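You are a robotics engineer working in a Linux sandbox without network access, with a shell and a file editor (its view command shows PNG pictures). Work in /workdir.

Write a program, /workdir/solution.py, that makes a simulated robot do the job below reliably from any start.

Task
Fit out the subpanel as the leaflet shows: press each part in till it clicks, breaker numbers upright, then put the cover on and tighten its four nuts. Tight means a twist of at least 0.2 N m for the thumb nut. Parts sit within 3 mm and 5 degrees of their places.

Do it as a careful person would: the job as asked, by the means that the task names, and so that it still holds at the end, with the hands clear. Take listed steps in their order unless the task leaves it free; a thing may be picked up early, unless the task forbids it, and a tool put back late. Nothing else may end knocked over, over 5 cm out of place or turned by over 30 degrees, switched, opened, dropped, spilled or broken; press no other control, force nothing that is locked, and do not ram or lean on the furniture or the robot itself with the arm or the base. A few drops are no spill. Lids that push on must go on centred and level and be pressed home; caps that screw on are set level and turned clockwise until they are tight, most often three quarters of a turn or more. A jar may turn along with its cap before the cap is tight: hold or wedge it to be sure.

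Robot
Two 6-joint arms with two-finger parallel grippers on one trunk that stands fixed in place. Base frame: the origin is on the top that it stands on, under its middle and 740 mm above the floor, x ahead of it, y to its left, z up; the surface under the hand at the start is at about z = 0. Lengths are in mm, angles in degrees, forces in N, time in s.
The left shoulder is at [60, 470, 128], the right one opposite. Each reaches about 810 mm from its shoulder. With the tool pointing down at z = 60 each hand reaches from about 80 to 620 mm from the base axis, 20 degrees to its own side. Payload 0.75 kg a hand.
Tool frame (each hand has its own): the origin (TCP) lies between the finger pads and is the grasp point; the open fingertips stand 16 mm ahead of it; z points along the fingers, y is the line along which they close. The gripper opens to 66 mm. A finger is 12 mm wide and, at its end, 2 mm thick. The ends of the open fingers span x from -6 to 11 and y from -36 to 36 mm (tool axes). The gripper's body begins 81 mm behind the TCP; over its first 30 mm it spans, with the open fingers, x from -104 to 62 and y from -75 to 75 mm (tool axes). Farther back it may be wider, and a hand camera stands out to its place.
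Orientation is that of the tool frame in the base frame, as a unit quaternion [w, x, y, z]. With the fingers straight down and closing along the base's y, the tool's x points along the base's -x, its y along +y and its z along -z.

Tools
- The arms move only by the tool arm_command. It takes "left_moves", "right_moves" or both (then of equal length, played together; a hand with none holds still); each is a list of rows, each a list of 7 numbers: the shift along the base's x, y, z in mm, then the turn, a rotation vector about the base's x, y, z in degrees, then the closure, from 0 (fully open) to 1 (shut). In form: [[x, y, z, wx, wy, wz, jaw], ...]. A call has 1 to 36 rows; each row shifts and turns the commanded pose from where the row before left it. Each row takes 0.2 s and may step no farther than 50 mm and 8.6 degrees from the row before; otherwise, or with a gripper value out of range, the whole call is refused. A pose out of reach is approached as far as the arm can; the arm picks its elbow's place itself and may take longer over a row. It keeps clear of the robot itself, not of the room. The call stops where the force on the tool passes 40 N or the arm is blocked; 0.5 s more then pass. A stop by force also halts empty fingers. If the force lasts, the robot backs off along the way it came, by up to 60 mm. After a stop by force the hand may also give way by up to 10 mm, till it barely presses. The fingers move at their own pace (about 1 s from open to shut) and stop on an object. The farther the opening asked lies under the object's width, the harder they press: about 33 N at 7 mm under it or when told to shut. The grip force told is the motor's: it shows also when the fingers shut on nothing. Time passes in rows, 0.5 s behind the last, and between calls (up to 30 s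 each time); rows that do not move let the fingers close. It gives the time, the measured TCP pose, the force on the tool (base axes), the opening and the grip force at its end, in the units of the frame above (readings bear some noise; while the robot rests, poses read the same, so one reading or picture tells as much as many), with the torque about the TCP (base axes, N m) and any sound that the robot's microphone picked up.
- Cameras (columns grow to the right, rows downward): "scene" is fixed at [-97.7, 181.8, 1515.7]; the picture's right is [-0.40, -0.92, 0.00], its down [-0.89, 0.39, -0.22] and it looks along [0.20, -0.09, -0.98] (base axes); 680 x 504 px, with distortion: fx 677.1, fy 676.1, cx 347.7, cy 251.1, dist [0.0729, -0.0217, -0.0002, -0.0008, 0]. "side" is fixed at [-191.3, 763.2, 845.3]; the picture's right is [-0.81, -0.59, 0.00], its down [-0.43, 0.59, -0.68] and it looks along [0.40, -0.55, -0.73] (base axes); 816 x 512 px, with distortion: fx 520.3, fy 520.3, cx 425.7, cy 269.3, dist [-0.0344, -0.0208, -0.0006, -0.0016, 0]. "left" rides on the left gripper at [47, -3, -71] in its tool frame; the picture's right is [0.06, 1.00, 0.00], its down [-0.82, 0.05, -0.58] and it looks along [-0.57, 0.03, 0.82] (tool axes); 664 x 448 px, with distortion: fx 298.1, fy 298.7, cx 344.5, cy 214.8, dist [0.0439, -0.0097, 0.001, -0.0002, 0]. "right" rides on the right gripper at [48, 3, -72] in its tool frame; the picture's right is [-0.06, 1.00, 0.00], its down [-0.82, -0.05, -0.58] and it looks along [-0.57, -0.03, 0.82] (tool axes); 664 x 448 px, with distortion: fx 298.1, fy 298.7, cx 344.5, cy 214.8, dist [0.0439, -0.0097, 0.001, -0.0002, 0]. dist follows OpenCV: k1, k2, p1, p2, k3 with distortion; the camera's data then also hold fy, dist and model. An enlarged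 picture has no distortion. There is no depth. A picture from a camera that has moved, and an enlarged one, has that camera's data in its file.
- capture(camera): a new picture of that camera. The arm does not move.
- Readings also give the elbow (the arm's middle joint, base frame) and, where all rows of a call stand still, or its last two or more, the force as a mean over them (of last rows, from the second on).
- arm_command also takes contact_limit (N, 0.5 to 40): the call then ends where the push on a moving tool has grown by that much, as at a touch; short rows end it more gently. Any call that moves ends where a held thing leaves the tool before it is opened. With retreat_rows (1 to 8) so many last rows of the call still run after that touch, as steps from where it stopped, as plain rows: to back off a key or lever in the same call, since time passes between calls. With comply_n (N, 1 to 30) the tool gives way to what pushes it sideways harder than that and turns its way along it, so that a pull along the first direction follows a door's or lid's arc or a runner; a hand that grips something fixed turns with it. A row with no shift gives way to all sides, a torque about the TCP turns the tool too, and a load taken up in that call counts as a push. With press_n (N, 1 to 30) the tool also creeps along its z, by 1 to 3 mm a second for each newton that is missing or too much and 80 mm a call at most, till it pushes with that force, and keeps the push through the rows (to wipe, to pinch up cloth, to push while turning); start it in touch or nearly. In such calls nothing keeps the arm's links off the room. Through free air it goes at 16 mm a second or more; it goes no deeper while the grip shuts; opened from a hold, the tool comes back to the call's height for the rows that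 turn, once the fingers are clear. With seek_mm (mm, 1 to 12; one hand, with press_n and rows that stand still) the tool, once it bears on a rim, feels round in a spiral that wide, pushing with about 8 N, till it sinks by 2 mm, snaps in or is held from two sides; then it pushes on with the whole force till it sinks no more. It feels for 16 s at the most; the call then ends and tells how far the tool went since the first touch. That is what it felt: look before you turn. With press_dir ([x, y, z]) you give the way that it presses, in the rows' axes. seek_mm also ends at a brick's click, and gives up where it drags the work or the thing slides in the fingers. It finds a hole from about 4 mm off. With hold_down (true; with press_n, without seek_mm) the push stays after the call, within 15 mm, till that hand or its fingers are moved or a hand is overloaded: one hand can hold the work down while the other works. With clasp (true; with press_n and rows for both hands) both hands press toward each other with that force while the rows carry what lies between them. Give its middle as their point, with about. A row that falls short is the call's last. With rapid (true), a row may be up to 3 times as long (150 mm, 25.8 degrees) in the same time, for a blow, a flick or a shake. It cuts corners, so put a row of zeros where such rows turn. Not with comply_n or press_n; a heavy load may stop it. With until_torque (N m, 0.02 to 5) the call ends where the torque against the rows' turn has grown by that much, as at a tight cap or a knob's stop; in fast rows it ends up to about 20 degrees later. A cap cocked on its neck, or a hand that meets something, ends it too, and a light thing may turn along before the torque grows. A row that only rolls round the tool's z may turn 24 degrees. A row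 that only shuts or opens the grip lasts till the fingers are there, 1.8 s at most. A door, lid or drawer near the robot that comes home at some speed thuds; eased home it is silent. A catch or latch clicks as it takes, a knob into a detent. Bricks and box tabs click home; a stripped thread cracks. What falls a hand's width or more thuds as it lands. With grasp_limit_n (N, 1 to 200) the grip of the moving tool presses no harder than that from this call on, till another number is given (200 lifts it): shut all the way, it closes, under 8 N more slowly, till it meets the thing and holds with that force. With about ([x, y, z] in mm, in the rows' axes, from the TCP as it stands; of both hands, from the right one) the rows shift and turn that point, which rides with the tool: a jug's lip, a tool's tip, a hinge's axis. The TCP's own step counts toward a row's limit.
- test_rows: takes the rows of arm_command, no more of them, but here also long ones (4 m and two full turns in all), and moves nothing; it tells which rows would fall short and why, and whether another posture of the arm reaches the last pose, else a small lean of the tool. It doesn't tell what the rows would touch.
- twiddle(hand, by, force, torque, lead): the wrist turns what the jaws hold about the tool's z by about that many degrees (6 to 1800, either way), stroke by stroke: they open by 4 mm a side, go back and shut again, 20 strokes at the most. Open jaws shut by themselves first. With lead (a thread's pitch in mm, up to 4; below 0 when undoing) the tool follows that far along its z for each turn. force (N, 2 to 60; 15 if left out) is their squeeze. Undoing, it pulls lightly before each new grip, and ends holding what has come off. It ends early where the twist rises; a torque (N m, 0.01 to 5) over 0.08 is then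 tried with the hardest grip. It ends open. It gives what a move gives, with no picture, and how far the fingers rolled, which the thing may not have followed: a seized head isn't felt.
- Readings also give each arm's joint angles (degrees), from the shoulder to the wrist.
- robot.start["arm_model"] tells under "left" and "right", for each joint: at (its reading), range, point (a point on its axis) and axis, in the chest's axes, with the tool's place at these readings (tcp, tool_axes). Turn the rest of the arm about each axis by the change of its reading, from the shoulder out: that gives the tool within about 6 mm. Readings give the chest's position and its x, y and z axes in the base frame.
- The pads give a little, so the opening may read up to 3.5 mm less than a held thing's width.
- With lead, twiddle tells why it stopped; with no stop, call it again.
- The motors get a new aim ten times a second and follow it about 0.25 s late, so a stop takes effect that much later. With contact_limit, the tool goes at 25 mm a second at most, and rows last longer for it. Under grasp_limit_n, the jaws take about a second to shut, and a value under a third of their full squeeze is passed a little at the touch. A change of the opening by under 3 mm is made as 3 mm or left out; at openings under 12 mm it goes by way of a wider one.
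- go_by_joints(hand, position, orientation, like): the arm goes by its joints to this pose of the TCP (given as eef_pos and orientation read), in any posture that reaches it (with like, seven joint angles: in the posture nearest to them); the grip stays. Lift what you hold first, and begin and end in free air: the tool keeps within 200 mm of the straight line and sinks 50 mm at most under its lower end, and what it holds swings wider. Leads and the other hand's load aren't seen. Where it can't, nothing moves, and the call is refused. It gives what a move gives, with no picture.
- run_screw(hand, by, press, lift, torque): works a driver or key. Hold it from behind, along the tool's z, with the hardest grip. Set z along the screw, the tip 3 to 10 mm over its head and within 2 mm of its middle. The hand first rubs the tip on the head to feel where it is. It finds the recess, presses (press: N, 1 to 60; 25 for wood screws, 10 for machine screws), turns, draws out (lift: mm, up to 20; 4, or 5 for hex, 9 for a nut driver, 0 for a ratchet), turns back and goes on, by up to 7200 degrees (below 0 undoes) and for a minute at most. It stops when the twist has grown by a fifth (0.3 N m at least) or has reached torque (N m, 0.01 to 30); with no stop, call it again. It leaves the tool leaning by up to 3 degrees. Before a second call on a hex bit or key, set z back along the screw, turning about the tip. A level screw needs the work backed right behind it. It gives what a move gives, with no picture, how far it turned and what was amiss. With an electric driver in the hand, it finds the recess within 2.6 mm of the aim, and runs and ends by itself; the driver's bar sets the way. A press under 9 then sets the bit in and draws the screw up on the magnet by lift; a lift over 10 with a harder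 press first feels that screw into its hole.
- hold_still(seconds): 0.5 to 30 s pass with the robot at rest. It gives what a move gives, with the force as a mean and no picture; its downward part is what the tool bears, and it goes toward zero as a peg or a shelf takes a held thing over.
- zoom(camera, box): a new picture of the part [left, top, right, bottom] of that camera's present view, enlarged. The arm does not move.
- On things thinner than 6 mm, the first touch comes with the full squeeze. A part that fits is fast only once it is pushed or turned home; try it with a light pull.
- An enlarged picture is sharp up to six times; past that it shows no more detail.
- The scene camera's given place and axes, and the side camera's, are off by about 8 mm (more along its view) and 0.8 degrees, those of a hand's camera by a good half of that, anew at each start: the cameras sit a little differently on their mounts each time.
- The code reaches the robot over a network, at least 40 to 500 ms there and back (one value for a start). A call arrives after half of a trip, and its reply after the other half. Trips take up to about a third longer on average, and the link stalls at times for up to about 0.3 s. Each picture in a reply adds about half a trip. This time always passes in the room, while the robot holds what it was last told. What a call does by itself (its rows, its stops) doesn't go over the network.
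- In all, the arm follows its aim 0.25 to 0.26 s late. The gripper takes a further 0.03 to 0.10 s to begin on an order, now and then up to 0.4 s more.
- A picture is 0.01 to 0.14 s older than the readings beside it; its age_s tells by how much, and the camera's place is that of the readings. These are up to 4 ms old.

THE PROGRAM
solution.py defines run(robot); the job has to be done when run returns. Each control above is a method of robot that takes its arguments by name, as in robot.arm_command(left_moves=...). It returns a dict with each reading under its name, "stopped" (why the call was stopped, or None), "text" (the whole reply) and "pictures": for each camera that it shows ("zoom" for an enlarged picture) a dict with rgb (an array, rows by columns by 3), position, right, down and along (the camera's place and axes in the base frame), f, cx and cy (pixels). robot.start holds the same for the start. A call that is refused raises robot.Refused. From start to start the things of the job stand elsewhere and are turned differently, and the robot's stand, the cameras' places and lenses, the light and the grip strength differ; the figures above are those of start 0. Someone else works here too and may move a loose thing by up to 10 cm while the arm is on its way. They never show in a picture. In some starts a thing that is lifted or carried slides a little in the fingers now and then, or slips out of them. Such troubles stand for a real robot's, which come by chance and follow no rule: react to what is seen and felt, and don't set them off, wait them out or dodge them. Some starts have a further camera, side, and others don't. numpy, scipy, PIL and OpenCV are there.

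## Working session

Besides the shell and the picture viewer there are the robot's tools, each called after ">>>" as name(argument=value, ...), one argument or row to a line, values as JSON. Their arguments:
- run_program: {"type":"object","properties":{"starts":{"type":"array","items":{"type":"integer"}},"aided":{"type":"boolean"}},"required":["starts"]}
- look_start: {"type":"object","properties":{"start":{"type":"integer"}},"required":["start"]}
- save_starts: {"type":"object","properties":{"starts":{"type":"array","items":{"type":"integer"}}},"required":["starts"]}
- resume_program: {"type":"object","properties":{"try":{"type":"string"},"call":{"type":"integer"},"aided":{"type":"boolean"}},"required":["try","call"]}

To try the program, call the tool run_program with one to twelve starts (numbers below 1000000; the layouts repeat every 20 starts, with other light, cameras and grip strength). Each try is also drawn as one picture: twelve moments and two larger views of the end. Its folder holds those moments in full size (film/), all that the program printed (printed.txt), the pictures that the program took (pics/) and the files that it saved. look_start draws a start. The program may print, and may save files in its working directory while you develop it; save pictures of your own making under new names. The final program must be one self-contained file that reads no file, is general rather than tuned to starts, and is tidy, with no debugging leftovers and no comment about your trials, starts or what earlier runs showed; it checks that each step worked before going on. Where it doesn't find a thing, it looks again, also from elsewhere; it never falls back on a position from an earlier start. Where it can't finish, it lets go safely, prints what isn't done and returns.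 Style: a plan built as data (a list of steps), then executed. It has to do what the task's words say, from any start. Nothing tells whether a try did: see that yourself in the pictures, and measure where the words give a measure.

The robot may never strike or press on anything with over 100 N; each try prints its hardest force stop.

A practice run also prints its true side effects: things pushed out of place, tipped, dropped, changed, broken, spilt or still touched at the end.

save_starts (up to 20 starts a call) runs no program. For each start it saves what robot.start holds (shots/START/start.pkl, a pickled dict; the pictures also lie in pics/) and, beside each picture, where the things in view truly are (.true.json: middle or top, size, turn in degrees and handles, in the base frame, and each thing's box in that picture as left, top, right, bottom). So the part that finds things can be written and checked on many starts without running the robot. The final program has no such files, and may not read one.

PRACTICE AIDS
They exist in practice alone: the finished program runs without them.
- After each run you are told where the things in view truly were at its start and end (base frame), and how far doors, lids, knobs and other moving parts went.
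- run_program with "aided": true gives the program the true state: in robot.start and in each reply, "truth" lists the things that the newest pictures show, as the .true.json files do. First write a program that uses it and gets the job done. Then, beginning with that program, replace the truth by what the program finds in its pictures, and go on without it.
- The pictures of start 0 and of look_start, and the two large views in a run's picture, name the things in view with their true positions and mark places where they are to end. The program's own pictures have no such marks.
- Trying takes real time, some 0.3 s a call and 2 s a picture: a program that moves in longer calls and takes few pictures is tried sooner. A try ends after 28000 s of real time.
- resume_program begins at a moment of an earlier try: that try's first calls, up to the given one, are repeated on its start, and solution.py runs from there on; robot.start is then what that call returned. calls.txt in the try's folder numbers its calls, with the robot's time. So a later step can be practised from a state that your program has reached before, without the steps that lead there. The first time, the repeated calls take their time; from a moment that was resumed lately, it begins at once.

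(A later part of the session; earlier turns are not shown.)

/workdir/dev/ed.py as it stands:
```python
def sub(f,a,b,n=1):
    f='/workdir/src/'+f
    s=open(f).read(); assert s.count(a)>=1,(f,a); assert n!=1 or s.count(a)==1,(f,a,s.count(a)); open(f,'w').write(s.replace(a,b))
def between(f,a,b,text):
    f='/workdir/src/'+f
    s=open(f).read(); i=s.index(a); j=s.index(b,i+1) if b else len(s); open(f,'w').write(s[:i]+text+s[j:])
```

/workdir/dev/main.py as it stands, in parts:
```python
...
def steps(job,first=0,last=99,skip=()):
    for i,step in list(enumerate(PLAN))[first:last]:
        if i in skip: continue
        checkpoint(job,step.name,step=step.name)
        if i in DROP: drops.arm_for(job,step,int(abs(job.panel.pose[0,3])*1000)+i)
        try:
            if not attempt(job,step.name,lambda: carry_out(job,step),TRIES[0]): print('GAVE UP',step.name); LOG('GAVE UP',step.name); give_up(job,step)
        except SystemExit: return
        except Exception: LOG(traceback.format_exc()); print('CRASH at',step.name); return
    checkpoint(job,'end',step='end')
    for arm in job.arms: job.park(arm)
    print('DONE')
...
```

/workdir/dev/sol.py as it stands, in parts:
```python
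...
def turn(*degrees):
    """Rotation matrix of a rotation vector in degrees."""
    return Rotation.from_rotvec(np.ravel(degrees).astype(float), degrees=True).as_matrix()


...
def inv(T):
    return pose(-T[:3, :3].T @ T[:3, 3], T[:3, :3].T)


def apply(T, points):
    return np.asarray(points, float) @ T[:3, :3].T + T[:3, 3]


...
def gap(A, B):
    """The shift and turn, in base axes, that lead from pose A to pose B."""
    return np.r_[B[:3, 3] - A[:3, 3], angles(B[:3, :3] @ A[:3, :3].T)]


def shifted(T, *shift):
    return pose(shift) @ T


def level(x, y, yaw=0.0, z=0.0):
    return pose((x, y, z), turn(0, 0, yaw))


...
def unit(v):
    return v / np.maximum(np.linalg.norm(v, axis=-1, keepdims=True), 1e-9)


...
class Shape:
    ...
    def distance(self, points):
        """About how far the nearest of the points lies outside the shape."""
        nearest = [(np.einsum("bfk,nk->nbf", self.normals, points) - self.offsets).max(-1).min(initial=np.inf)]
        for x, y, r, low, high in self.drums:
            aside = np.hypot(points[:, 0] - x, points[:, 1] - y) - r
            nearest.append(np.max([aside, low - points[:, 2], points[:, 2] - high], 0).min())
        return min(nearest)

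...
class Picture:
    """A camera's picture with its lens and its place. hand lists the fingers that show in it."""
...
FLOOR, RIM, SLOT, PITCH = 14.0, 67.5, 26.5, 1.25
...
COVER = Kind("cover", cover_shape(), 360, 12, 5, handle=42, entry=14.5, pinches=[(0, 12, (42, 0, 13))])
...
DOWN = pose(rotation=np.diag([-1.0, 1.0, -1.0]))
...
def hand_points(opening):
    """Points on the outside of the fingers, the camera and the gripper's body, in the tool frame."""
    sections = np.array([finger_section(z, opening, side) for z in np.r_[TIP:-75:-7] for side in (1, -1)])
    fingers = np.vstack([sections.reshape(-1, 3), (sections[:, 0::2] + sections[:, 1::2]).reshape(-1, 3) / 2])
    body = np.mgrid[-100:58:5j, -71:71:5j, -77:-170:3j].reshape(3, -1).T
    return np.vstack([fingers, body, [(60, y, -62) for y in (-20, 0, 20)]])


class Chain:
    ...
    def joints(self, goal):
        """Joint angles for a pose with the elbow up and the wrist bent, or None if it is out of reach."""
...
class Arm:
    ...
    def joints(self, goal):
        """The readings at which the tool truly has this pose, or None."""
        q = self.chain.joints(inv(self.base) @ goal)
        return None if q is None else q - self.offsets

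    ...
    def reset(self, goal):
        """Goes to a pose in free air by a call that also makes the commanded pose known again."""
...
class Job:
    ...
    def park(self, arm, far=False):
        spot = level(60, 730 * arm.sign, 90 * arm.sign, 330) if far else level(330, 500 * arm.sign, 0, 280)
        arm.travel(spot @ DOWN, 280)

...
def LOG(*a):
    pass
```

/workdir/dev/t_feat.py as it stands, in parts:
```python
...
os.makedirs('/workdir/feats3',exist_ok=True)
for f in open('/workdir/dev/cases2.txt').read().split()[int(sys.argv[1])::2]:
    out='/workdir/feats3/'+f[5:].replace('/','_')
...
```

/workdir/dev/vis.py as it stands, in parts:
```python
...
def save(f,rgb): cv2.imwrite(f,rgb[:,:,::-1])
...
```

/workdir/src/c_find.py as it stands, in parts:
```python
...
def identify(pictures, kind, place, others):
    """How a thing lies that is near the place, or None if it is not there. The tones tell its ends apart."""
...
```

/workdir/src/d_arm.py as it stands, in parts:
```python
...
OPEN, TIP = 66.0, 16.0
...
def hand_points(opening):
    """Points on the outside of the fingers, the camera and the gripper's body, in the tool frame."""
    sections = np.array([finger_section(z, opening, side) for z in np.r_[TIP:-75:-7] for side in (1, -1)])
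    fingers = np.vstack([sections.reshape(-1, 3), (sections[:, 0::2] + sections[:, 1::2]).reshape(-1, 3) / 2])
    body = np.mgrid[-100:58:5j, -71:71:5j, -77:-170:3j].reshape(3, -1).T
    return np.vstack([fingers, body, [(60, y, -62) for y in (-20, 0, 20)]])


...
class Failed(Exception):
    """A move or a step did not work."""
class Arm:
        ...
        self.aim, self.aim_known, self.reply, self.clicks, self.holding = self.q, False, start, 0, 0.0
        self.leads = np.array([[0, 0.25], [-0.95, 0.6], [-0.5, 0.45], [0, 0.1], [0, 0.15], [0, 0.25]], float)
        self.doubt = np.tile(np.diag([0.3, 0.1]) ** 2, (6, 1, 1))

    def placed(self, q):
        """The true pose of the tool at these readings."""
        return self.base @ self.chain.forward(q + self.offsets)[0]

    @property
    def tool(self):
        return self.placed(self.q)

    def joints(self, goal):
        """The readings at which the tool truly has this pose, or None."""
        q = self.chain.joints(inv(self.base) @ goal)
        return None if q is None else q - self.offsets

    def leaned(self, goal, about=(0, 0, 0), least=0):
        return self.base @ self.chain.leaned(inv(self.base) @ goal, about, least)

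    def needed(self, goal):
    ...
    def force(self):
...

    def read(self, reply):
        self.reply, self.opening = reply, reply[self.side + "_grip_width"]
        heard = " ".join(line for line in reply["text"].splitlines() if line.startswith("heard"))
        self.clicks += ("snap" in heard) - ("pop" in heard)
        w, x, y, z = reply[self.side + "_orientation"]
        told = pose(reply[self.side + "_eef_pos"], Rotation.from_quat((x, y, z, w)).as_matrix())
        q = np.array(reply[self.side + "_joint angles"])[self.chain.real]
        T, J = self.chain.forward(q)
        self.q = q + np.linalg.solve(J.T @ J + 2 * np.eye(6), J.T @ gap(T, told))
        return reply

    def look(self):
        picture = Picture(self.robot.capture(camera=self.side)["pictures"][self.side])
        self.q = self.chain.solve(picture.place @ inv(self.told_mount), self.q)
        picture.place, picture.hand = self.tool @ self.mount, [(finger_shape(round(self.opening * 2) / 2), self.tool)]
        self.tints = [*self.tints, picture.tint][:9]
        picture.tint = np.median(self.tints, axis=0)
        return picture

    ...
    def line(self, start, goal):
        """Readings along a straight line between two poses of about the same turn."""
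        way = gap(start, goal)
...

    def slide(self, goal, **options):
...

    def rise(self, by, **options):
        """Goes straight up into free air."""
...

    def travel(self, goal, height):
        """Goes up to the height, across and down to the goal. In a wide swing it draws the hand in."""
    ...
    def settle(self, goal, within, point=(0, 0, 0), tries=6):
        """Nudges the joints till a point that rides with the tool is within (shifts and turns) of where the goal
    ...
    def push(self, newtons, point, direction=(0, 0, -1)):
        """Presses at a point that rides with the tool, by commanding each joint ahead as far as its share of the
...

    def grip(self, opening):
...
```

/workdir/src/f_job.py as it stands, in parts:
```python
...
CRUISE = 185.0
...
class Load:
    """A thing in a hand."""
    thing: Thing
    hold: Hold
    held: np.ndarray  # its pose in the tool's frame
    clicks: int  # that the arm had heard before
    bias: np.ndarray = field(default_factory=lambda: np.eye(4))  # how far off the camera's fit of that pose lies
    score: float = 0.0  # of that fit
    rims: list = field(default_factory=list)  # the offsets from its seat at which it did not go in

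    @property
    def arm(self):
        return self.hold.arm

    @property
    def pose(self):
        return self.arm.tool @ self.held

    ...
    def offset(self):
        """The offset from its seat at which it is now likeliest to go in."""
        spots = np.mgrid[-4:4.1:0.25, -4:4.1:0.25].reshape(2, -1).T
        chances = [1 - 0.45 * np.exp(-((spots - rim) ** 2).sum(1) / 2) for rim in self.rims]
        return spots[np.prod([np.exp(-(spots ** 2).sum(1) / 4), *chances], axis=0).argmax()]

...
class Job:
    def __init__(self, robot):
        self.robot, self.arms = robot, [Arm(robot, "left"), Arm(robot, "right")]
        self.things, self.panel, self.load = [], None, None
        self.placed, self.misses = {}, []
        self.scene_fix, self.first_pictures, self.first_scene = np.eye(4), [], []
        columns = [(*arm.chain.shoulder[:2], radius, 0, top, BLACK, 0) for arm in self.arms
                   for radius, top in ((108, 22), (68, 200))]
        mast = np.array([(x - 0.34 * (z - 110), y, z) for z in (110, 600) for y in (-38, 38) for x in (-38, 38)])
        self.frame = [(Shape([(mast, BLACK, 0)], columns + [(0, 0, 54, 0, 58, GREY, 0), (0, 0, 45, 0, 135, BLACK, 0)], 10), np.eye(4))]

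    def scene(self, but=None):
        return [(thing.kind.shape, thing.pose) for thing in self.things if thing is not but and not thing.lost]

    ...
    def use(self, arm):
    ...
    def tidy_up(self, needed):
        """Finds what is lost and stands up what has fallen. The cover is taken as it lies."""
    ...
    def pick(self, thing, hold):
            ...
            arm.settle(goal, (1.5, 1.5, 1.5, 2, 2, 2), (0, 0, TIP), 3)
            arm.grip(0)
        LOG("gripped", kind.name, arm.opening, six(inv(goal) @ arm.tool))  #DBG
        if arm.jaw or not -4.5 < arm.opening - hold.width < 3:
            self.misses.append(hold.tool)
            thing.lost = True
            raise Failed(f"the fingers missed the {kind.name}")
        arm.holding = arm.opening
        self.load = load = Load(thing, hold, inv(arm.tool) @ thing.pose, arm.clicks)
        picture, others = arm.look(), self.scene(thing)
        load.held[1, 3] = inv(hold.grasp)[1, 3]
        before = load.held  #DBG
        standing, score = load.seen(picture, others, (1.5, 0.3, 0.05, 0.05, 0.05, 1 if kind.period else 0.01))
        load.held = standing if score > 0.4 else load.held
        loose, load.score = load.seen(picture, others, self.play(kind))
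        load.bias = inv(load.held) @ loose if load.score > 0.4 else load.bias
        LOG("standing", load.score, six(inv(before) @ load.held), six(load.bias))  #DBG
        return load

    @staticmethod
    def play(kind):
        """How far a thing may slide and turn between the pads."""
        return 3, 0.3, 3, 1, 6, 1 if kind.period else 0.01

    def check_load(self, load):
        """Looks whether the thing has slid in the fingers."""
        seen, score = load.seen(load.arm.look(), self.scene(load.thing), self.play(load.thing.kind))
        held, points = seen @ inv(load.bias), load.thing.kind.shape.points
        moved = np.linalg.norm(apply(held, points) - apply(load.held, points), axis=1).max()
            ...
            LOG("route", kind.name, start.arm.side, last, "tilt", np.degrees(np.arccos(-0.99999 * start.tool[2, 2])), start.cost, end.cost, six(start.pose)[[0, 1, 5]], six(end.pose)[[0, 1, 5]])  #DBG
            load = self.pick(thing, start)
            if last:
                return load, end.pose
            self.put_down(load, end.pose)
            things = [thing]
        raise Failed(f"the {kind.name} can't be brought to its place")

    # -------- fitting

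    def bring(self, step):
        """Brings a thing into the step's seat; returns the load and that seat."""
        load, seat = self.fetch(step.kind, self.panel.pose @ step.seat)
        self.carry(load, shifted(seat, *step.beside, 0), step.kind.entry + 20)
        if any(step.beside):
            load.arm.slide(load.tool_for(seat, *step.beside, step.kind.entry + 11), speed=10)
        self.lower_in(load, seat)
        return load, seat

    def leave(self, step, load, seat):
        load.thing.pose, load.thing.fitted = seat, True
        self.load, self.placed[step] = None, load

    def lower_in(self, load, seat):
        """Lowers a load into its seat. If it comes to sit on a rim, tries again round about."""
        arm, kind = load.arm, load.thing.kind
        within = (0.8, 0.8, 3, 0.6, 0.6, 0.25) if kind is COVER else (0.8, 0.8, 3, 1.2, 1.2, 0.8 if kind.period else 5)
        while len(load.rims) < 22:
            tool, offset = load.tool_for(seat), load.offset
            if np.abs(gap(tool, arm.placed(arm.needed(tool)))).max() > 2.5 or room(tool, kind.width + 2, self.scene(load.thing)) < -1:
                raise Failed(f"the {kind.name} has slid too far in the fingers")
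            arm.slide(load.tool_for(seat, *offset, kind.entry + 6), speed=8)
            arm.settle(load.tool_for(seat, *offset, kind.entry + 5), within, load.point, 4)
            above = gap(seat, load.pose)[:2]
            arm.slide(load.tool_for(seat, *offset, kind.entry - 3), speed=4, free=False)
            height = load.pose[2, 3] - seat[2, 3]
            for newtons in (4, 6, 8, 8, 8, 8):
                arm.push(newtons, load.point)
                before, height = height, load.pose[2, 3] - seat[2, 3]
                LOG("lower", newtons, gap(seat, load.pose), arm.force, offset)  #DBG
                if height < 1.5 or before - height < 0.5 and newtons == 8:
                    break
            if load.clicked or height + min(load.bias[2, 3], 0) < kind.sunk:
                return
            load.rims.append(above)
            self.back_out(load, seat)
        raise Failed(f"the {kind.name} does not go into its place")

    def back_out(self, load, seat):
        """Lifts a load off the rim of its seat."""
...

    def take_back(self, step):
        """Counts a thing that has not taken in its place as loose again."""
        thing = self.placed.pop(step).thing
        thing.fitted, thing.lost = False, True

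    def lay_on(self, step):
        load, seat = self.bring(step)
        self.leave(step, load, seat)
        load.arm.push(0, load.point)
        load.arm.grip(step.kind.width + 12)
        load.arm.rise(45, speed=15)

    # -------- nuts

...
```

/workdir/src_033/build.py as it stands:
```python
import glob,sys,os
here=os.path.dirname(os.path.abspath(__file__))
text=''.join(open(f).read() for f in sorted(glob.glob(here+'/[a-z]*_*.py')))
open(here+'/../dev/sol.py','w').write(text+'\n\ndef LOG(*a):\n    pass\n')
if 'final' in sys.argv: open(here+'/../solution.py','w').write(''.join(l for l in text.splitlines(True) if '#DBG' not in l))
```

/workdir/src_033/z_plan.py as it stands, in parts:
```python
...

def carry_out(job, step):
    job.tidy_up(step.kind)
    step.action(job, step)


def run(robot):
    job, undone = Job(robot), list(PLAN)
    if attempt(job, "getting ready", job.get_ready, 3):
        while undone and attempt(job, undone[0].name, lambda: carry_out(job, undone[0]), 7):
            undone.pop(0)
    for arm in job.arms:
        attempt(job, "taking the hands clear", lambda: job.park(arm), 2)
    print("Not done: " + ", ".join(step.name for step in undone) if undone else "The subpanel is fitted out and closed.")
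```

```bash
cd /workdir && grep -n "heard.*pop" runs/03[1-3]_start*/log.txt | cut -c1-140; grep -n -B12 -A8 "heard.*pop" runs/033_start12/log.txt | grep -v settle | cut -c1-170 | head -70
```

```text
runs/031_start51/log.txt:236:#319 >> arm_command None ['heard: pop']
runs/031_start51/log.txt:268:#360 >> arm_command None ['heard: pop']
runs/031_start54/log.txt:246:#336 >> arm_command None ['heard: pop']
runs/031_start55/log.txt:289:#400 >> arm_command None ['heard: snap, pop']
runs/033_start12/log.txt:1053:#2898 >> arm_command None ['heard: pop']
runs/033_start12/log.txt:1059:#2903 >> arm_command None ['heard: pop']
runs/033_start17/log.txt:662:#1384 >> arm_command None ['heard: pop']
runs/033_start17/log.txt:673:#1397 >> arm_command None ['heard: pop, pop']
1041-#2884 GRADE yellow breaker True at [ 433. -227.   32.] tilt 0 yaw -120 | truth (9.9, 0, 149.0) cpu 32
1042-#2884 route yellow breaker right True tilt 8.0 0.35 5.61 [ 433.12 -227.27 -120.38] [340.36  40.14   0.71]
1043-#2886 reset [-0.03 -0.59  0.08 -0.21 -0.29  0.06] [ 0.05  2.27  4.86  0.7  -0.3   0.06]
1044-#2887 spot yellow breaker 0.83 0.97 [ 0.32 -0.31 -1.53 -0.19 -0.34 -0.18]
1047-#2890 gripped yellow breaker 43.2 [ 0.38  0.54  1.   -0.01  0.12  0.09]
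1048-#2891 standing 0.77 [ 0.24 -0.48 -0.   -0.02  0.    0.08] [ 0.24  0.59 -2.23  0.22 -0.12 -0.15]
1049-#2893 hold yellow breaker 0.6 0.52 [-0.31 -0.1  -0.01 -0.13  0.46  0.24]
1053:#2898 >> arm_command None ['heard: pop']
1056-#2900 >> arm_command None ['heard: snap']
1057-#2901 lower 4 [ 6.92  1.15 16.44  1.3  -1.1  -0.19] [ 0.77 -2.28 15.52] [0. 0.]
1058-#2902 lower 6 [ 7.44  1.56 15.96  1.42 -1.13 -0.29] [ 1.51 -1.47 17.01] [0. 0.]
1059:#2903 >> arm_command None ['heard: pop']
1060-#2903 lower 8 [ 8.76  1.37 14.73  1.34 -1.12 -0.35] [ 1.55 -1.59 18.66] [0. 0.]
1061-#2904 lower 8 [ 9.24  1.94 14.56  1.53 -1.11 -0.46] [ 2.09 -0.81 20.08] [0. 0.]
1062-#2905 >> arm_command None ['heard: snap']
1063-#2908 checkpoint end
```

```bash
cd /workdir && sed -n 1049,1063p runs/033_start12/log.txt | cut -c1-170; echo; sed -n 225,240p runs/031_start51/log.txt | cut -c1-170;  echo; sed -n 262,270p runs/031_start51/log.txt | cut -c1-170; echo; sed -n 238,250p runs/031_start54/log.txt | cut -c1-170; echo; sed -n 280,293p runs/031_start55/log.txt | cut -c1-170; echo;  sed -n 655,676p runs/033_start17/log.txt | cut -c1-170
```

```text
#2893 hold yellow breaker 0.6 0.52 [-0.31 -0.1  -0.01 -0.13  0.46  0.24]
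#2895 settle right [-4.17  1.39 -6.57 -0.13  0.33  0.26]
#2896 settle right [-4.6  -0.34 -5.99 -0.73  0.05  0.19]
#2897 settle right [-4.57 -0.44 -5.65 -1.07 -0.61  0.1 ]
#2898 >> arm_command None ['heard: pop']
#2898 settle right [-5.78 -0.46 -5.   -0.84 -0.17  0.76]
#2899 settle right [-6.1  -0.69 -4.97 -0.76  0.03  0.68]
#2900 >> arm_command None ['heard: snap']
#2901 lower 4 [ 6.92  1.15 16.44  1.3  -1.1  -0.19] [ 0.77 -2.28 15.52] [0. 0.]
#2902 lower 6 [ 7.44  1.56 15.96  1.42 -1.13 -0.29] [ 1.51 -1.47 17.01] [0. 0.]
#2903 >> arm_command None ['heard: pop']
#2903 lower 8 [ 8.76  1.37 14.73  1.34 -1.12 -0.35] [ 1.55 -1.59 18.66] [0. 0.]
#2904 lower 8 [ 9.24  1.94 14.56  1.53 -1.11 -0.46] [ 2.09 -0.81 20.08] [0. 0.]
#2905 >> arm_command None ['heard: snap']
#2908 checkpoint end

#301 press 19 1.0 -1.1 [ 0.14 -1.06 19.81] True
#305 checkpoint blue breaker in slot 4
#305 route blue breaker right True tilt 16.0 0.13 5.76 [ 304.27 -101.49    0.17] [281.12 114.06   0.9 ]
#308 reset [ 0.22 -0.47  0.15 -0.11 -0.55 -0.21] [ 2.06  0.98  5.06  0.48 -0.3  -0.31]
#309 spot blue breaker 0.75 0.92 [ 0.01  0.14 -0.34  0.27  0.07 -0.58]
#311 settle right [ 0.88  0.46  1.22  0.08  0.01 -0.19]
#312 settle right [-0.53 -0.79 -0.05  0.04  0.18 -0.16]
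#313 gripped blue breaker 43.2 [-0.86 -0.78  0.29  0.17 -0.03 -0.15]
#314 standing 0.73 [-0.06 -0.8  -0.    0.01 -0.   -0.02] [-0.63  0.97 -1.34  0.1   0.31  0.13]
#316 hold blue breaker 0.74 0.38 [-0.04  0.2  -0.15  0.14  0.07  0.17]
#318 settle right [ 0.96  0.39  0.71  0.29 -0.11 -0.21]
#319 >> arm_command None ['heard: pop']
#319 settle right [ 0.18 -0.2   1.48  0.53 -0.15  0.09]
#320 >> arm_command None ['heard: snap']
#321 lower 4 [ 0.03 -1.04  1.21 -0.51  0.11  0.07] [-1.22 -2.59  3.84] [0. 0.]
#325 checkpoint yellow breaker in slot 5

#352 settle right [ 0.58  0.17 -0.83  0.31 -0.06 -0.12]
#353 gripped red breaker 43.2 [-0.22 -0.59  0.4   0.04 -0.25  0.05]
#354 standing 0.84 [ 0.29 -0.9  -0.02 -0.03  0.   -0.27] [ 0.05 -0.25 -0.39 -0.21 -0.   -0.  ]
#356 hold red breaker 0.75 0.6 [ 0.3  -0.04 -0.23  0.09 -0.32  0.21]
#358 settle right [ 1.78  0.93 -2.91  0.11 -0.13  0.24]
#359 settle right [ 1.43  0.42 -0.62  0.2  -0.06 -0.18]
#360 >> arm_command None ['heard: pop']
#360 settle right [-1.41 -0.55  0.97  0.09  0.53 -0.04]
#361 settle right [-1.02 -0.82  0.53  0.03  0.37  0.12]

#325 settle right [-0.18  0.57 -1.62  0.12  0.   -0.15]
#327 lower 4 [-1.44 -1.73  7.05 -0.2   0.25  0.01] [ 0.99 -1.09  9.15] [0. 0.]
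#328 lower 6 [-1.5  -1.74  6.85 -0.14  0.48 -0.08] [1.59 1.54 9.14] [0. 0.]
#329 lower 8 [-1.49 -1.77  6.86 -0.02  0.47 -0.12] [ 0.02 -0.54  7.74] [0. 0.]
#332 hold blue breaker 0.77 0.51 [-0.18  0.2  -0.16  0.09  0.32  0.12]
#333 settle right [-1.82  1.01 -2.1  -0.07  0.12  0.3 ]
#334 settle right [ 1.67  2.93  2.66  0.6  -0.69  0.09]
#335 settle right [ 0.97  1.21  1.36  0.6  -0.69 -0.3 ]
#336 >> arm_command None ['heard: pop']
#336 settle right [-2.25 -0.6  -1.68  0.16 -0.08 -0.19]
#337 settle right [-2.42 -1.03 -2.18 -0.02 -0.29  0.15]
#338 >> arm_command None ['heard: snap']
#339 lower 4 [ 0.97  0.18  1.72 -0.2  -0.12  0.13] [-0.29 -0.83  2.47] [0.   0.75]

#388 spot red breaker 0.65 0.92 [ 0.17 -1.12 -0.36  0.12 -0.17 -1.02]
#389 settle right [-0.85  0.45  2.17 -0.04 -0.01  0.37]
#390 settle right [ 1.05 -0.3   0.12  0.25 -0.06  0.09]
#391 gripped red breaker 43.2 [ 0.42  0.84  0.35  0.11  0.32 -0.1 ]
#392 standing 0.69 [-0.02 -0.09 -0.01  0.01 -0.01 -0.03] [-0.51  0.75 -1.23  0.35  0.28  0.53]
#394 hold red breaker 0.51 0.51 [-0.01 -0.32  0.24 -0.26 -0.06 -0.09]
#396 settle right [ 1.42  1.33  0.35  0.41 -0.34 -0.1 ]
#397 settle right [ 0.49  0.23  0.58  0.27 -0.12  0.07]
#399 lower 4 [-0.24 -0.74  1.08 -0.08 -0.09  0.22] [ 0.04 -0.37  2.02] [0. 0.]
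#400 >> arm_command None ['heard: snap, pop']
#400 press 19 1.0 -1.39 [ 1.4   1.43 19.48] True
#401 >> arm_command None ['heard: snap']
#404 checkpoint red breaker in slot 7
#404 route red breaker right True tilt 0.26 0.18 5.59 [ 161.56 -210.84   30.57] [331.72 -12.42   0.07]

#1375 settle left [ 0.15  0.32  1.63 -0.49  0.04  0.15]
#1376 settle left [-2.13  0.61 -2.72  0.1  -0.17 -0.3 ]
#1377 settle left [-0.9   0.43  0.8   0.17 -0.56  0.12]
#1378 gripped yellow breaker 43.3 [ 0.44  0.04  0.39  0.75 -0.17  0.31]
#1379 standing 0.53 [0. 0. 0. 0. 0. 0.] [ 1.74  0.03 -1.41 -0.25 -0.68 -0.39]
#1381 hold yellow breaker 0.61 0.75 [-0.31 -0.22 -0.05 -0.15  0.81 -0.09]
#1383 settle left [-7.86  0.84 -4.58  0.67  0.95 -0.42]
#1384 >> arm_command None ['heard: pop']
#1384 settle left [-7.97  0.29 -4.15  0.91  0.39 -0.66]
#1385 settle left [-7.86 -0.91 -3.09  0.73  0.05 -1.31]
#1386 settle left [-7.8  -1.16 -2.9   0.51 -0.08 -1.07]
#1387 settle left [-7.85 -1.3  -2.72  0.4  -0.13 -1.  ]
#1389 lower 4 [ 8.98  1.85  8.92 -0.07 -1.06  0.48] [ 4.23 -2.63 12.51] [0. 0.]
#1390 lower 6 [ 8.99  1.94  8.94 -0.01 -1.08  0.4 ] [ 3.72 -1.41 16.14] [0. 0.]
#1391 lower 8 [ 8.91  1.93  8.94  0.07 -1.04  0.4 ] [ 4.93 -2.47 15.9 ] [0. 0.]
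#1394 hold yellow breaker 0.53 1.88 [-0.35 -1.54  0.09 -1.43  0.86  0.08]
#1395 settle left [-9.53 -1.68 -1.12  0.06  1.44 -0.02]
#1396 settle left [-8.73 -1.58 -1.3   0.51  0.61  0.2 ]
#1397 >> arm_command None ['heard: pop, pop']
#1397 settle left [-7.42 -2.32 -2.03  0.35  0.25 -0.82]
#1398 settle left [-5.35 -3.64  0.27 -0.35 -0.25 -1.14]
#1399 settle left [-5.34 -3.54  0.6  -0.35 -0.26 -1.02]
```

```bash
cd /workdir && ls runs/031_start51 | grep -v "^ck_" | head -20; ls runs/031_start51/film | head -20; cat runs/031_start51/printed.txt | tail -n 5; for s in 50 51 54 55 56 57 59; do echo "== $s"; grep "heard\|checkpoint\| press \|lower" runs/031_start$s/log.txt | sed -n '/main breaker/,/checkpoint cover/p' | sed 's/>> arm_command None //' | awk '{ if ($2=="lower") printf "L%s(z%s) ", $3, gensub(/.*\[ *[-0-9.]+ +[-0-9.]+ +([-0-9.]+) +[-0-9.]+ +[-0-9.]+ +[-0-9.]+ *\].*/,"\\1",1); else if ($2=="press") printf "P%s(%s) ",$3,$5; else if ($2=="checkpoint") printf "\n  "; else printf "%s%s ", $3,$4 }'; echo; done
```

```text
calls.txt
film
film.png
log.txt
pics
printed.txt
replies.pkl
solution.py
00_0s.png
01_36s.png
02_97s.png
03_183s.png
04_257s.png
05_363s.png
06_558s.png
07_769s.png
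08_948s.png
09_1116s.png
10_1379s.png
11_1600s.png
DONE
== 50

  L4(z1.28) snap'] P19(-1.28) 
  L4(z1.33) P19(-0.39) snap'] P28(-1.4) 
  L4(z1.82) L6(z1.81) L8(z1.83) snap'] P19(-1.31) 
  L4(z1.21) snap'] P19(-1.08) 
  L4(z1.14) snap'] P19(-1.01) 
  L4(z1.38) snap'] P19(-1.02) 
  L4(z1.75) L6(z1.74) L8(z1.73) P19(-0.19) snap'] P28(-1.3) 
  
== 51

  L4(z1.79) L6(z1.71) L8(z1.59) snap'] P19(-1.41) 
  L4(z1.65) L6(z1.52) L8(z1.54) snap'] P19(-1.1) 
  pop'] snap'] L4(z1.21) 
  L4(z0.75) P19(-0.42) snap'] P28(-1.78) 
  pop'] snap'] L4(z-0.18) 
  L4(z0.59) snap'] P19(-1.3) 
  L4(z2.33) L6(z1.54) L8(z1.44) P19(-0.28) snap'] P28(-1.37) 
  
== 54

  L4(z1.5) P19(-0.33) snap'] P28(-1.13) 
  L4(z1.79) L6(z1.79) L8(z1.69) snap'] P19(-1.14) 
  L4(z7.05) L6(z6.85) L8(z6.86) pop'] snap'] L4(z1.72) L6(z1.42) 
  L4(z1.13) snap'] P19(-1.11) 
  L4(z1.31) snap'] P19(-1.01) 
  L4(z1.15) snap'] P19(-1.1) 
  L4(z1.87) L6(z1.77) L8(z1.78) snap'] P19(-1.22) 
  
== 55

  L4(z1.51) L6(z1.29) snap'] P19(-1.43) 
  L4(z1.34) snap'] P19(-1.4) 
  L4(z2.02) L6(z1.89) L8(z2.) snap'] P19(-1.31) 
  L4(z1.1) snap'] P19(-1.2) 
  L4(z1.08) snap,pop'] P19(-1.39) snap'] 
  L4(z0.99) snap'] P19(-1.09) 
  L4(z1.68) L6(z1.69) L8(z1.7) snap'] P19(-1.2) 
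  
== 56

  L4(z1.42) snap'] P19(-1.32) 
  L4(z0.64) P19(-0.11) snap'] P28(-1.36) 
  L4(z1.77) L6(z1.76) L8(z1.73) P19(-0.08) snap'] P28(-1.12) 
  L4(z0.82) snap'] P19(-1.07) 
  L4(z0.91) snap'] P19(-0.88) 
  L4(z0.58) snap'] P19(-1.03) 
  L4(z1.58) L6(z1.5) L8(z1.52) P19(0.01) snap'] P28(-1.12) 
  
== 57

  L4(z1.78) L6(z1.66) L8(z1.64) snap'] P19(-1.3) 
  L4(z3.73) L6(z1.54) L8(z1.41) P19(-0.2) snap'] P28(-1.23) 
  L4(z2.19) L6(z2.08) L8(z1.98) snap'] P19(-1.01) 
  L4(z1.18) P19(-0.39) snap'] P28(-1.4) 
  L4(z1.62) L6(z0.84) P19(-0.17) snap'] P28(-1.26) 
  L4(z0.8) snap'] P19(-1.32) 
  L4(z2.11) L6(z2.01) L8(z1.99) snap'] P19(-1.01) 
  
== 59

  L4(z1.89) L6(z1.7) L8(z1.78) snap'] P19(-1.28) 
  L4(z1.97) L6(z1.81) L8(z1.82) snap'] P19(-1.31) 
  L4(z1.75) L6(z1.64) L8(z1.63) snap'] P19(-1.28) 
  L4(z1.78) L6(z1.61) L8(z1.69) P19(-0.19) snap'] P28(-1.1) 
  L4(z1.92) L6(z1.71) L8(z1.62) P19(-0.37) snap'] P28(-1.19) 
  L4(z1.61) L6(z1.5) L8(z1.4) snap'] P19(-1.3) 
  L4(z1.7) L6(z1.69) L8(z1.59) snap'] P19(-1.11) 
  
```

```bash
cd /workdir && head -c 700 shots/0/pics/000_scene.true.json; echo; python - <<'E'
from PIL import Image
im=Image.open('/workdir/runs/031_start51/film.png'); print(im.size)
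E
tail -n 3 runs/031_start51/calls.txt | cut -c1-200; ls runs/031_start51/pics | tail -n 4; ls runs/033_start1/pics | tail -n 4
```

```text
{"time_s": 0.0, "things": [{"name": "panel cover", "centre": [297.0, 490.0, 13.0], "size": [296.0, 236.0, 26.0], "yaw": -90.0, "tilt": 0, "foot_top_z": [0.0, 26.0], "box": [71, 222, 233, 370]}, {"name": "cable bushing", "centre": [503.0, -80.0, 11.0], "size": [32.0, 32.0, 22.0], "yaw": -121.0, "tilt": 0, "foot_top_z": [0.0, 22.0], "box": [339, 112, 353, 126]}, {"name": "cable bushing", "centre": [361.0, -99.0, 11.0], "size": [32.0, 32.0, 22.0], "yaw": -86.0, "tilt": 0, "foot_top_z": [0.0, 22.0], "box": [371, 160, 385, 175]}, {"name": "cable bushing", "centre": [444.0, -204.0, 11.0], "size": [32.0, 32.0, 22.0], "yaw": -82.0, "tilt": 0, "foot_top_z": [0.0, 22.0]}, {"name": "neutral bar", "cent
(1280, 1000)
777 1593.7 s arm_command
778 1598.6 s arm_command
779 1599.6 s arm_command
827_left.json
827_left.png
834_left.json
834_left.png
996_right.json
996_right.png
998_right.json
998_right.png
```

View /workdir/runs/031_start51/film.png

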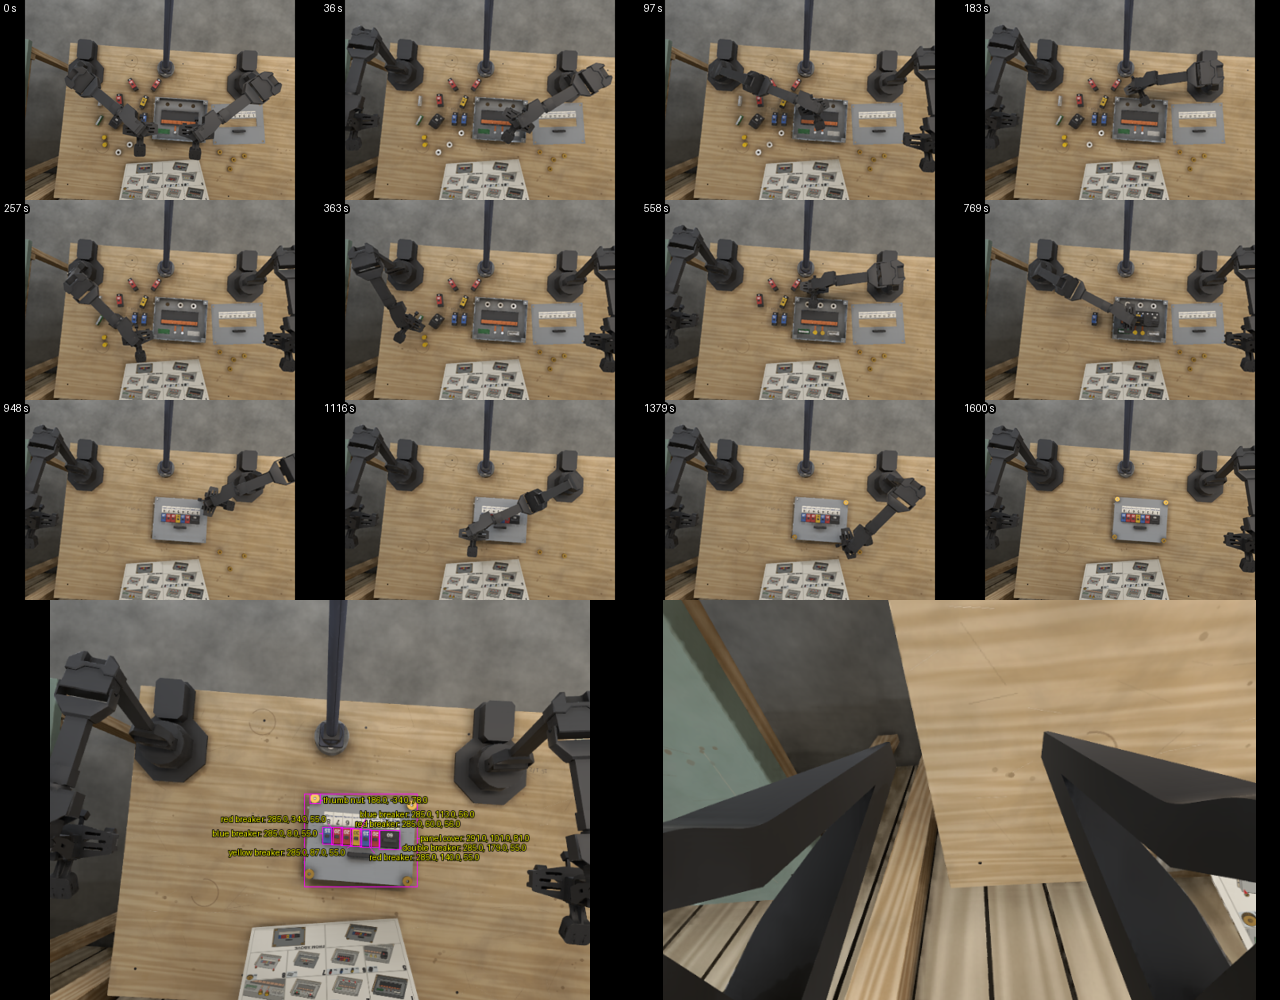

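```bash
cd /workdir && python - <<'E'
from PIL import Image
ims=[Image.open(f'/workdir/runs/031_start{s}/film.png').crop((170,760,570,900)).resize((1200,420),Image.LANCZOS) for s in (51,54,55)]
o=Image.new('RGB',(1200,1260))
for i,m in enumerate(ims): o.paste(m,(0,420*i))
o.save('/tmp/z.png')
E
```

```text
(no output)
```

View /tmp/z.png

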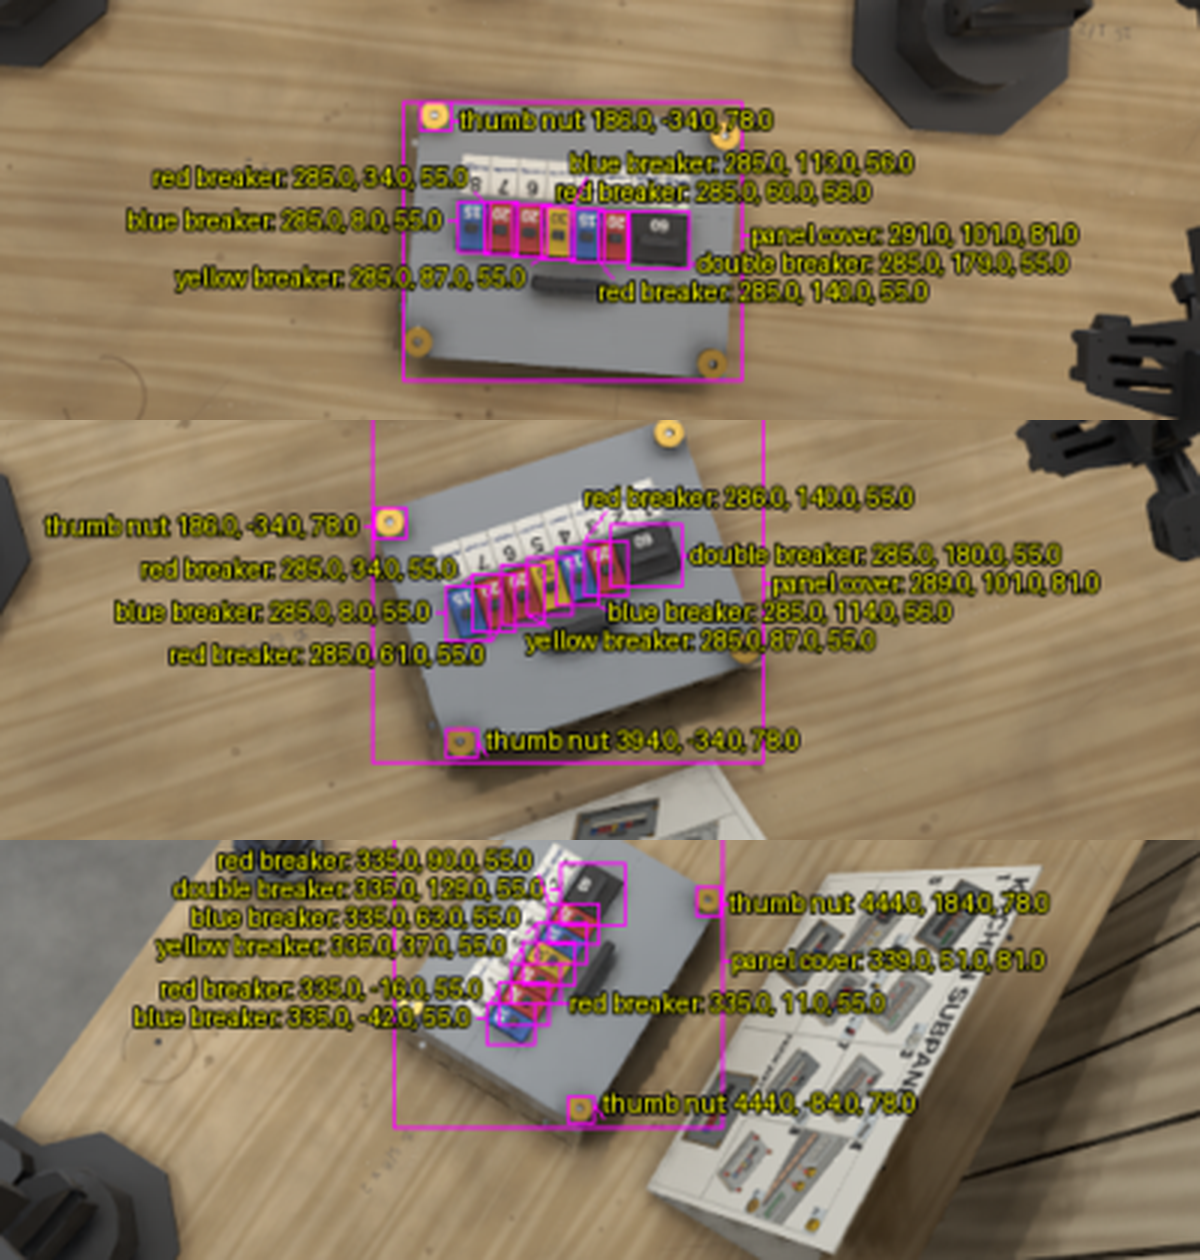

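```bash
cd /workdir
cat > /tmp/e2.py <<'E'
import sys; sys.path.insert(0,'/workdir/dev')
from ed import *
sub('d_arm.py','''        heard = " ".join(line for line in reply["text"].splitlines() if line.startswith("heard"))
        self.clicks += ("snap" in heard) - ("pop" in heard)
''','')
sub('d_arm.py','''    def read(self, reply):
        self.reply, self.opening = reply, reply[self.side + "_grip_width"]
''','''    def listen(self, reply):
        """Counts the parts that snap in, less those that pop out again."""
        heard = " ".join(line for line in reply["text"].splitlines() if line.startswith("heard"))
        self.clicks += heard.count("snap") - heard.count("pop")
        return reply

    def read(self, reply):
        self.reply, self.opening = self.listen(reply), reply[self.side + "_grip_width"]
''')
sub('d_arm.py','''Picture(self.robot.capture(camera=self.side)["pictures"][self.side])''','''Picture(self.listen(self.robot.capture(camera=self.side))["pictures"][self.side])''')
sub('d_arm.py','''    body = np.mgrid[-100:58:5j, -71:71:5j, -77:-170:3j].reshape(3, -1).T
    return np.vstack([fingers, body, [(60, y, -62) for y in (-20, 0, 20)]])''','''    rail, stalk = np.mgrid[-36:36:3j, -74:74:7j, -77:-110:2j], np.mgrid[-102:58:7j, -28:28:3j, -77:-170:3j]
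    return np.vstack([fingers, rail.reshape(3, -1).T, stalk.reshape(3, -1).T, [(60, y, -62) for y in (-20, 0, 20)]])''')
sub('f_job.py','''    clicks: int  # that the arm had heard before
''','')
sub('f_job.py','''    rims: list = field(default_factory=list)  # the offsets from its seat at which it did not go in
''','''    aside: tuple = (0, 0)  # the offset from its seat that it is aimed at
    rims: list = field(default_factory=list)  # and those at which it did not go in
''')
sub('f_job.py','''    @property
    def clicked(self):
        return self.arm.clicks > self.clicks

''','')
sub('f_job.py','''np.exp(-(spots ** 2).sum(1) / 4)''','''np.exp(-((spots - self.aside) ** 2).sum(1) / 4)''')
sub('f_job.py','''thing.pose, arm.clicks)''','''thing.pose)''')
sub('f_job.py','''        self.placed, self.misses = {}, []''','''        self.placed, self.misses, self.clicks_before = {}, [], 0''')
sub('f_job.py','''        if any(step.beside):
''','''        if any(step.beside):
            load.aside = np.sign(step.beside)
''')
sub('f_job.py','''    # -------- fitting
''','''    # -------- fitting

    def carry_out(self, step):
        self.tidy_up(step.kind)
        step.action(self, step)
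        self.press_home(step)
        self.clicks_before = sum(arm.clicks for arm in self.arms)

    def clicked(self, kind):
        """Whether in this step a part of the kind has clicked, if it is one that does, and none has stayed popped out."""
        return sum(arm.clicks for arm in self.arms) >= self.clicks_before + (kind.top > 0)
''')
sub('f_job.py','''            if load.clicked or height + min''','''            if kind.top and self.clicked(kind) or height + min''')
between('f_job.py','''    @staticmethod
    def press(load''','''    def take_back''','''    def press(self, arm, point, forces, kind):
        """Presses harder and harder till all has clicked or the hand slides down; returns whether anything gave."""
        start, clicks, gain = arm.tool[2, 3], arm.clicks, 1.0
        for newtons in forces:
            if self.clicked(kind) or arm.tool[2, 3] < start - 4.5:
                break
            stopped = arm.push(gain * newtons, point)
            LOG("press", newtons, gain, arm.tool[2, 3] - start, arm.force, self.clicked(kind))  #DBG
            if stopped:
                break
            gain = np.clip(gain * newtons / max(arm.force[2], 1), 0.75, 1.15)
        slid_down = arm.tool[2, 3] < start - 4.5
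        arm.push(0, point)
        return self.clicked(kind) or arm.clicks > clicks or slid_down

    def press_in(self, step):
        """Sets a part in and presses it with the fingers that hold it."""
        if step not in self.placed:
            load, seat = self.bring(step)
            for _ in range(2):
                if self.press(load.arm, load.point, (19, 28, 35), step.kind):
                    break
                self.back_out(load, seat)
                self.lower_in(load, seat)
            self.release(step, load, seat)

    def lay_on(self, step):
        if step not in self.placed:
            self.release(step, *self.bring(step))

    def release(self, step, load, seat):
        self.leave(step, load, seat)
        load.arm.push(0, load.point)
        load.arm.grip(step.kind.width + 10)
        load.arm.rise(45, speed=15)

    def press_home(self, step):
        """Presses with the fingertips on the step's part and on its neighbours, as long as a click is missing."""
        covered, tips = any(other.kind is COVER for other in self.placed), pose((3.5, 0, TIP))
        apart = {other: np.linalg.norm(gap(step.seat, other.seat)[:2]) for other in self.placed
                 if other.kind.top and other.seat[2, 3] + other.kind.top > RIM * covered}
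        near = sorted((other for other in apart if apart[other] < step.kind.shape.radius + 25), key=apart.get)
        for load in (self.placed[other] for other in near[:1] + near if not self.clicked(step.kind)):
            arm, kind = load.arm, load.thing.kind
            on_top = pose(load.thing.pose[:3, 3] + (0, 0, kind.top), (load.thing.pose @ load.hold.grasp)[:3, :3]) @ inv(tips)
            self.use(arm)
            arm.travel(shifted(on_top, 0, 0, 16), 0 if np.linalg.norm(gap(arm.tool, on_top)[:2]) < 20 else CRUISE)
            arm.grip(kind.straddle)
            arm.slide(shifted(on_top, 0, 0, 9), speed=8)
            arm.settle(shifted(on_top, 0, 0, 8), (1.3, 1.3, 3, 3, 3, 5), tips[:3, 3], 3)
            arm.slide(shifted(on_top, 0, 0, -3), speed=4, free=False)
            self.press(arm, tips[:3, 3], (20, 30, 37, 44), step.kind)
            arm.rise(30, speed=15)
        if step.kind.top and not self.clicked(step.kind):
            self.take_back(step)
            raise Failed(f"the {step.kind.name} did not click")

''')
sub('f_job.py','''    def lay_on(self, step):
        load, seat = self.bring(step)
        self.leave(step, load, seat)
        load.arm.push(0, load.point)
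        load.arm.grip(step.kind.width + 12)
        load.arm.rise(45, speed=15)

''','')
sub('z_plan.py','''def carry_out(job, step):
    job.tidy_up(step.kind)
    step.action(job, step)


''','')
sub('z_plan.py','carry_out(job, undone[0])','job.carry_out(undone[0])')
E
python /tmp/e2.py && sed -i 's/carry_out(job,step)/job.carry_out(step)/' dev/main.py && python src/build.py && python - <<'E'
import pickle,glob,collections
c=collections.Counter()
for f in glob.glob('/workdir/runs/03[13]_start*/replies.pkl'):
    f=open(f,'rb')
    while True:
        try: n,k,a,r=pickle.load(f)
        except EOFError: break
        if 'heard' in r['text']: c[k]+=1
print(c)
E
grep -h "#.* press\|checkpoint" runs/031_start5*/log.txt | awk '$2=="checkpoint"{k=$3} $2=="press"{n[k" "$3]++} END{for(i in n) print i,n[i]}' | sort
```

```text
Counter({'arm_command': 191})
blue 19 12
blue 28 4
bushing 19 25
bushing 28 2
failed 19 4
ground 19 8
lug 19 17
lug 20 4
lug 28 2
lug 30 1
main 19 7
main 28 1
neutral 19 8
red 19 20
red 28 5
yellow 19 7
yellow 28 3
```

```bash
cd /workdir && cat dev/stub_drops.py; cat dev/stub_whole.py; cat > solution.py <<'E'
import sys; sys.path.insert(0,'/workdir/dev')
from harness import *
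from sol import *
def run(robot):
    job=Job(robot); rng=np.random.default_rng(0); out=[]
    for arm in job.arms:
        arm.reset(shifted(arm.tool,0,0,20)); job.park(arm)
    for arm in job.arms:
        arm.travel(level(250,200*arm.sign,0,250)@DOWN,250); n=0
        while n<260:
            p=rng.uniform((-100,-80,15),(200,230,260))*(1,arm.sign,1); az=rng.uniform(0,360)
            T=pose(p,turn(np.array([np.cos(az),np.sin(az),0])*rng.uniform(0,50))@turn(0,0,rng.uniform(-180,180)))@DOWN
            q=arm.joints(T)
            if q is None or abs(q[5])>140: continue
            P=apply(T,hand_points(66)); d=job.frame[0][0].distance(P)
            if not -12<d<70: continue
            n+=1; above=shifted(T,*unit(np.r_[p[:2]+(50,0),0])*100,0)
            g=gap(arm.tool,T)
            try: r=robot.test_rows(**{arm.side+'_moves':[[*map(float,g),0]]})['text']
            except robot.Refused as e: r='REFUSED '+str(e)
            out.append((arm.side,T,q,d,r))
        job.park(arm)
    pickle.dump(out,open('probe.pkl','wb'))
E
```

```text
import sys; sys.path.insert(0,'/workdir/dev')
import main
def run(robot):
    main.TRIES[0]=5; main.GO_ON[0]=True
    main.DROP.update(range(19))
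    main.steps(main.ready(robot),1,11,skip=(2,))
import sys; sys.path.insert(0,'/workdir/dev')
import main, drops
def run(robot):
    main.TRIES[0]=7; main.fresh(robot)
```

>>> run_program(
  starts=[0],
)

```text
start 0: the program crashed; ended at 11 s after 5 calls; force stops 0; side effects: none; picture: runs/034_start0/film.png
truly, at the start (base frame, mm): panel cover middle [297.0, 490.0, 13.0], turned -90.0 degrees; cable bushing middle [503.0, -80.0, 11.0], turned -121.0 degrees; cable bushing middle [361.0, -99.0, 11.0], turned -86.0 degrees; cable bushing middle [444.0, -204.0, 11.0], turned -82.0 degrees; neutral bar middle [180.0, -375.0, 13.0], turned 20.0 degrees; ground bar middle [294.0, -378.0, 13.0], turned -28.0 degrees; lug cover middle [497.0, -261.0, 12.0], turned -84.0 degrees; lug cover middle [439.0, -294.0, 12.0], turned -85.0 degrees; double breaker middle [318.0, -277.0, 35.0], turned -88.0 degrees; red breaker middle [94.0, -226.0, 35.0], turned -56.0 degrees; blue breaker middle [331.0, -182.0, 35.0], turned -100.0 degrees; yellow breaker middle [154.0, -110.0, 35.0], turned -84.0 degrees; red breaker middle [209.0, -271.0, 35.0], turned -71.0 degrees; red breaker middle [195.0, -182.0, 35.0], turned -119.0 degrees; blue breaker middle [282.0, -114.0, 35.0], turned -90.0 degrees; thumb nut middle [459.0, 332.0, 8.0], turned -85.0 degrees
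truly, at the end (base frame, mm): panel cover middle [297.0, 490.0, 13.0], turned -90.0 degrees; cable bushing middle [503.0, -80.0, 11.0], turned -121.0 degrees; cable bushing middle [361.0, -99.0, 11.0], turned -86.0 degrees; cable bushing middle [444.0, -204.0, 11.0], turned -82.0 degrees; neutral bar middle [180.0, -375.0, 13.0], turned 20.0 degrees; ground bar middle [294.0, -378.0, 13.0], turned -28.0 degrees; lug cover middle [497.0, -261.0, 12.0], turned -84.0 degrees; lug cover middle [439.0, -294.0, 12.0], turned -85.0 degrees; double breaker middle [318.0, -277.0, 35.0], turned -88.0 degrees; red breaker middle [94.0, -226.0, 35.0], turned -56.0 degrees; blue breaker middle [331.0, -182.0, 35.0], turned -100.0 degrees; yellow breaker middle [154.0, -110.0, 35.0], turned -84.0 degrees; red breaker middle [209.0, -271.0, 35.0], turned -71.0 degrees; red breaker middle [195.0, -182.0, 35.0], turned -119.0 degrees; blue breaker middle [282.0, -114.0, 35.0], turned -90.0 degrees; thumb nut middle [459.0, 332.0, 8.0], turned -85.0 degrees
Traceback (most recent call last):
  File "solution.py", line 17, in run
    n+=1; above=shifted(T,*unit(np.r_[p[:2]+(50,0),0])*100,0)
                ~~~~~~~^^^^^^^^^^^^^^^^^^^^^^^^^^^^^^^^^^^^^^
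  File "/workdir/dev/sol.py", line 57, in shifted
    return pose(shift) @ T
           ~~~~^^^^^^^
  File "/workdir/dev/sol.py", line 20, in pose
    T[:3, 3] = position
    ~^^^^^^^
ValueError: could not broadcast input array from shape (4,) into shape (3,)
```

```bash
cd /workdir && sed -i 's/; above=shifted.*$//' solution.py
```

```text
(no output)
```

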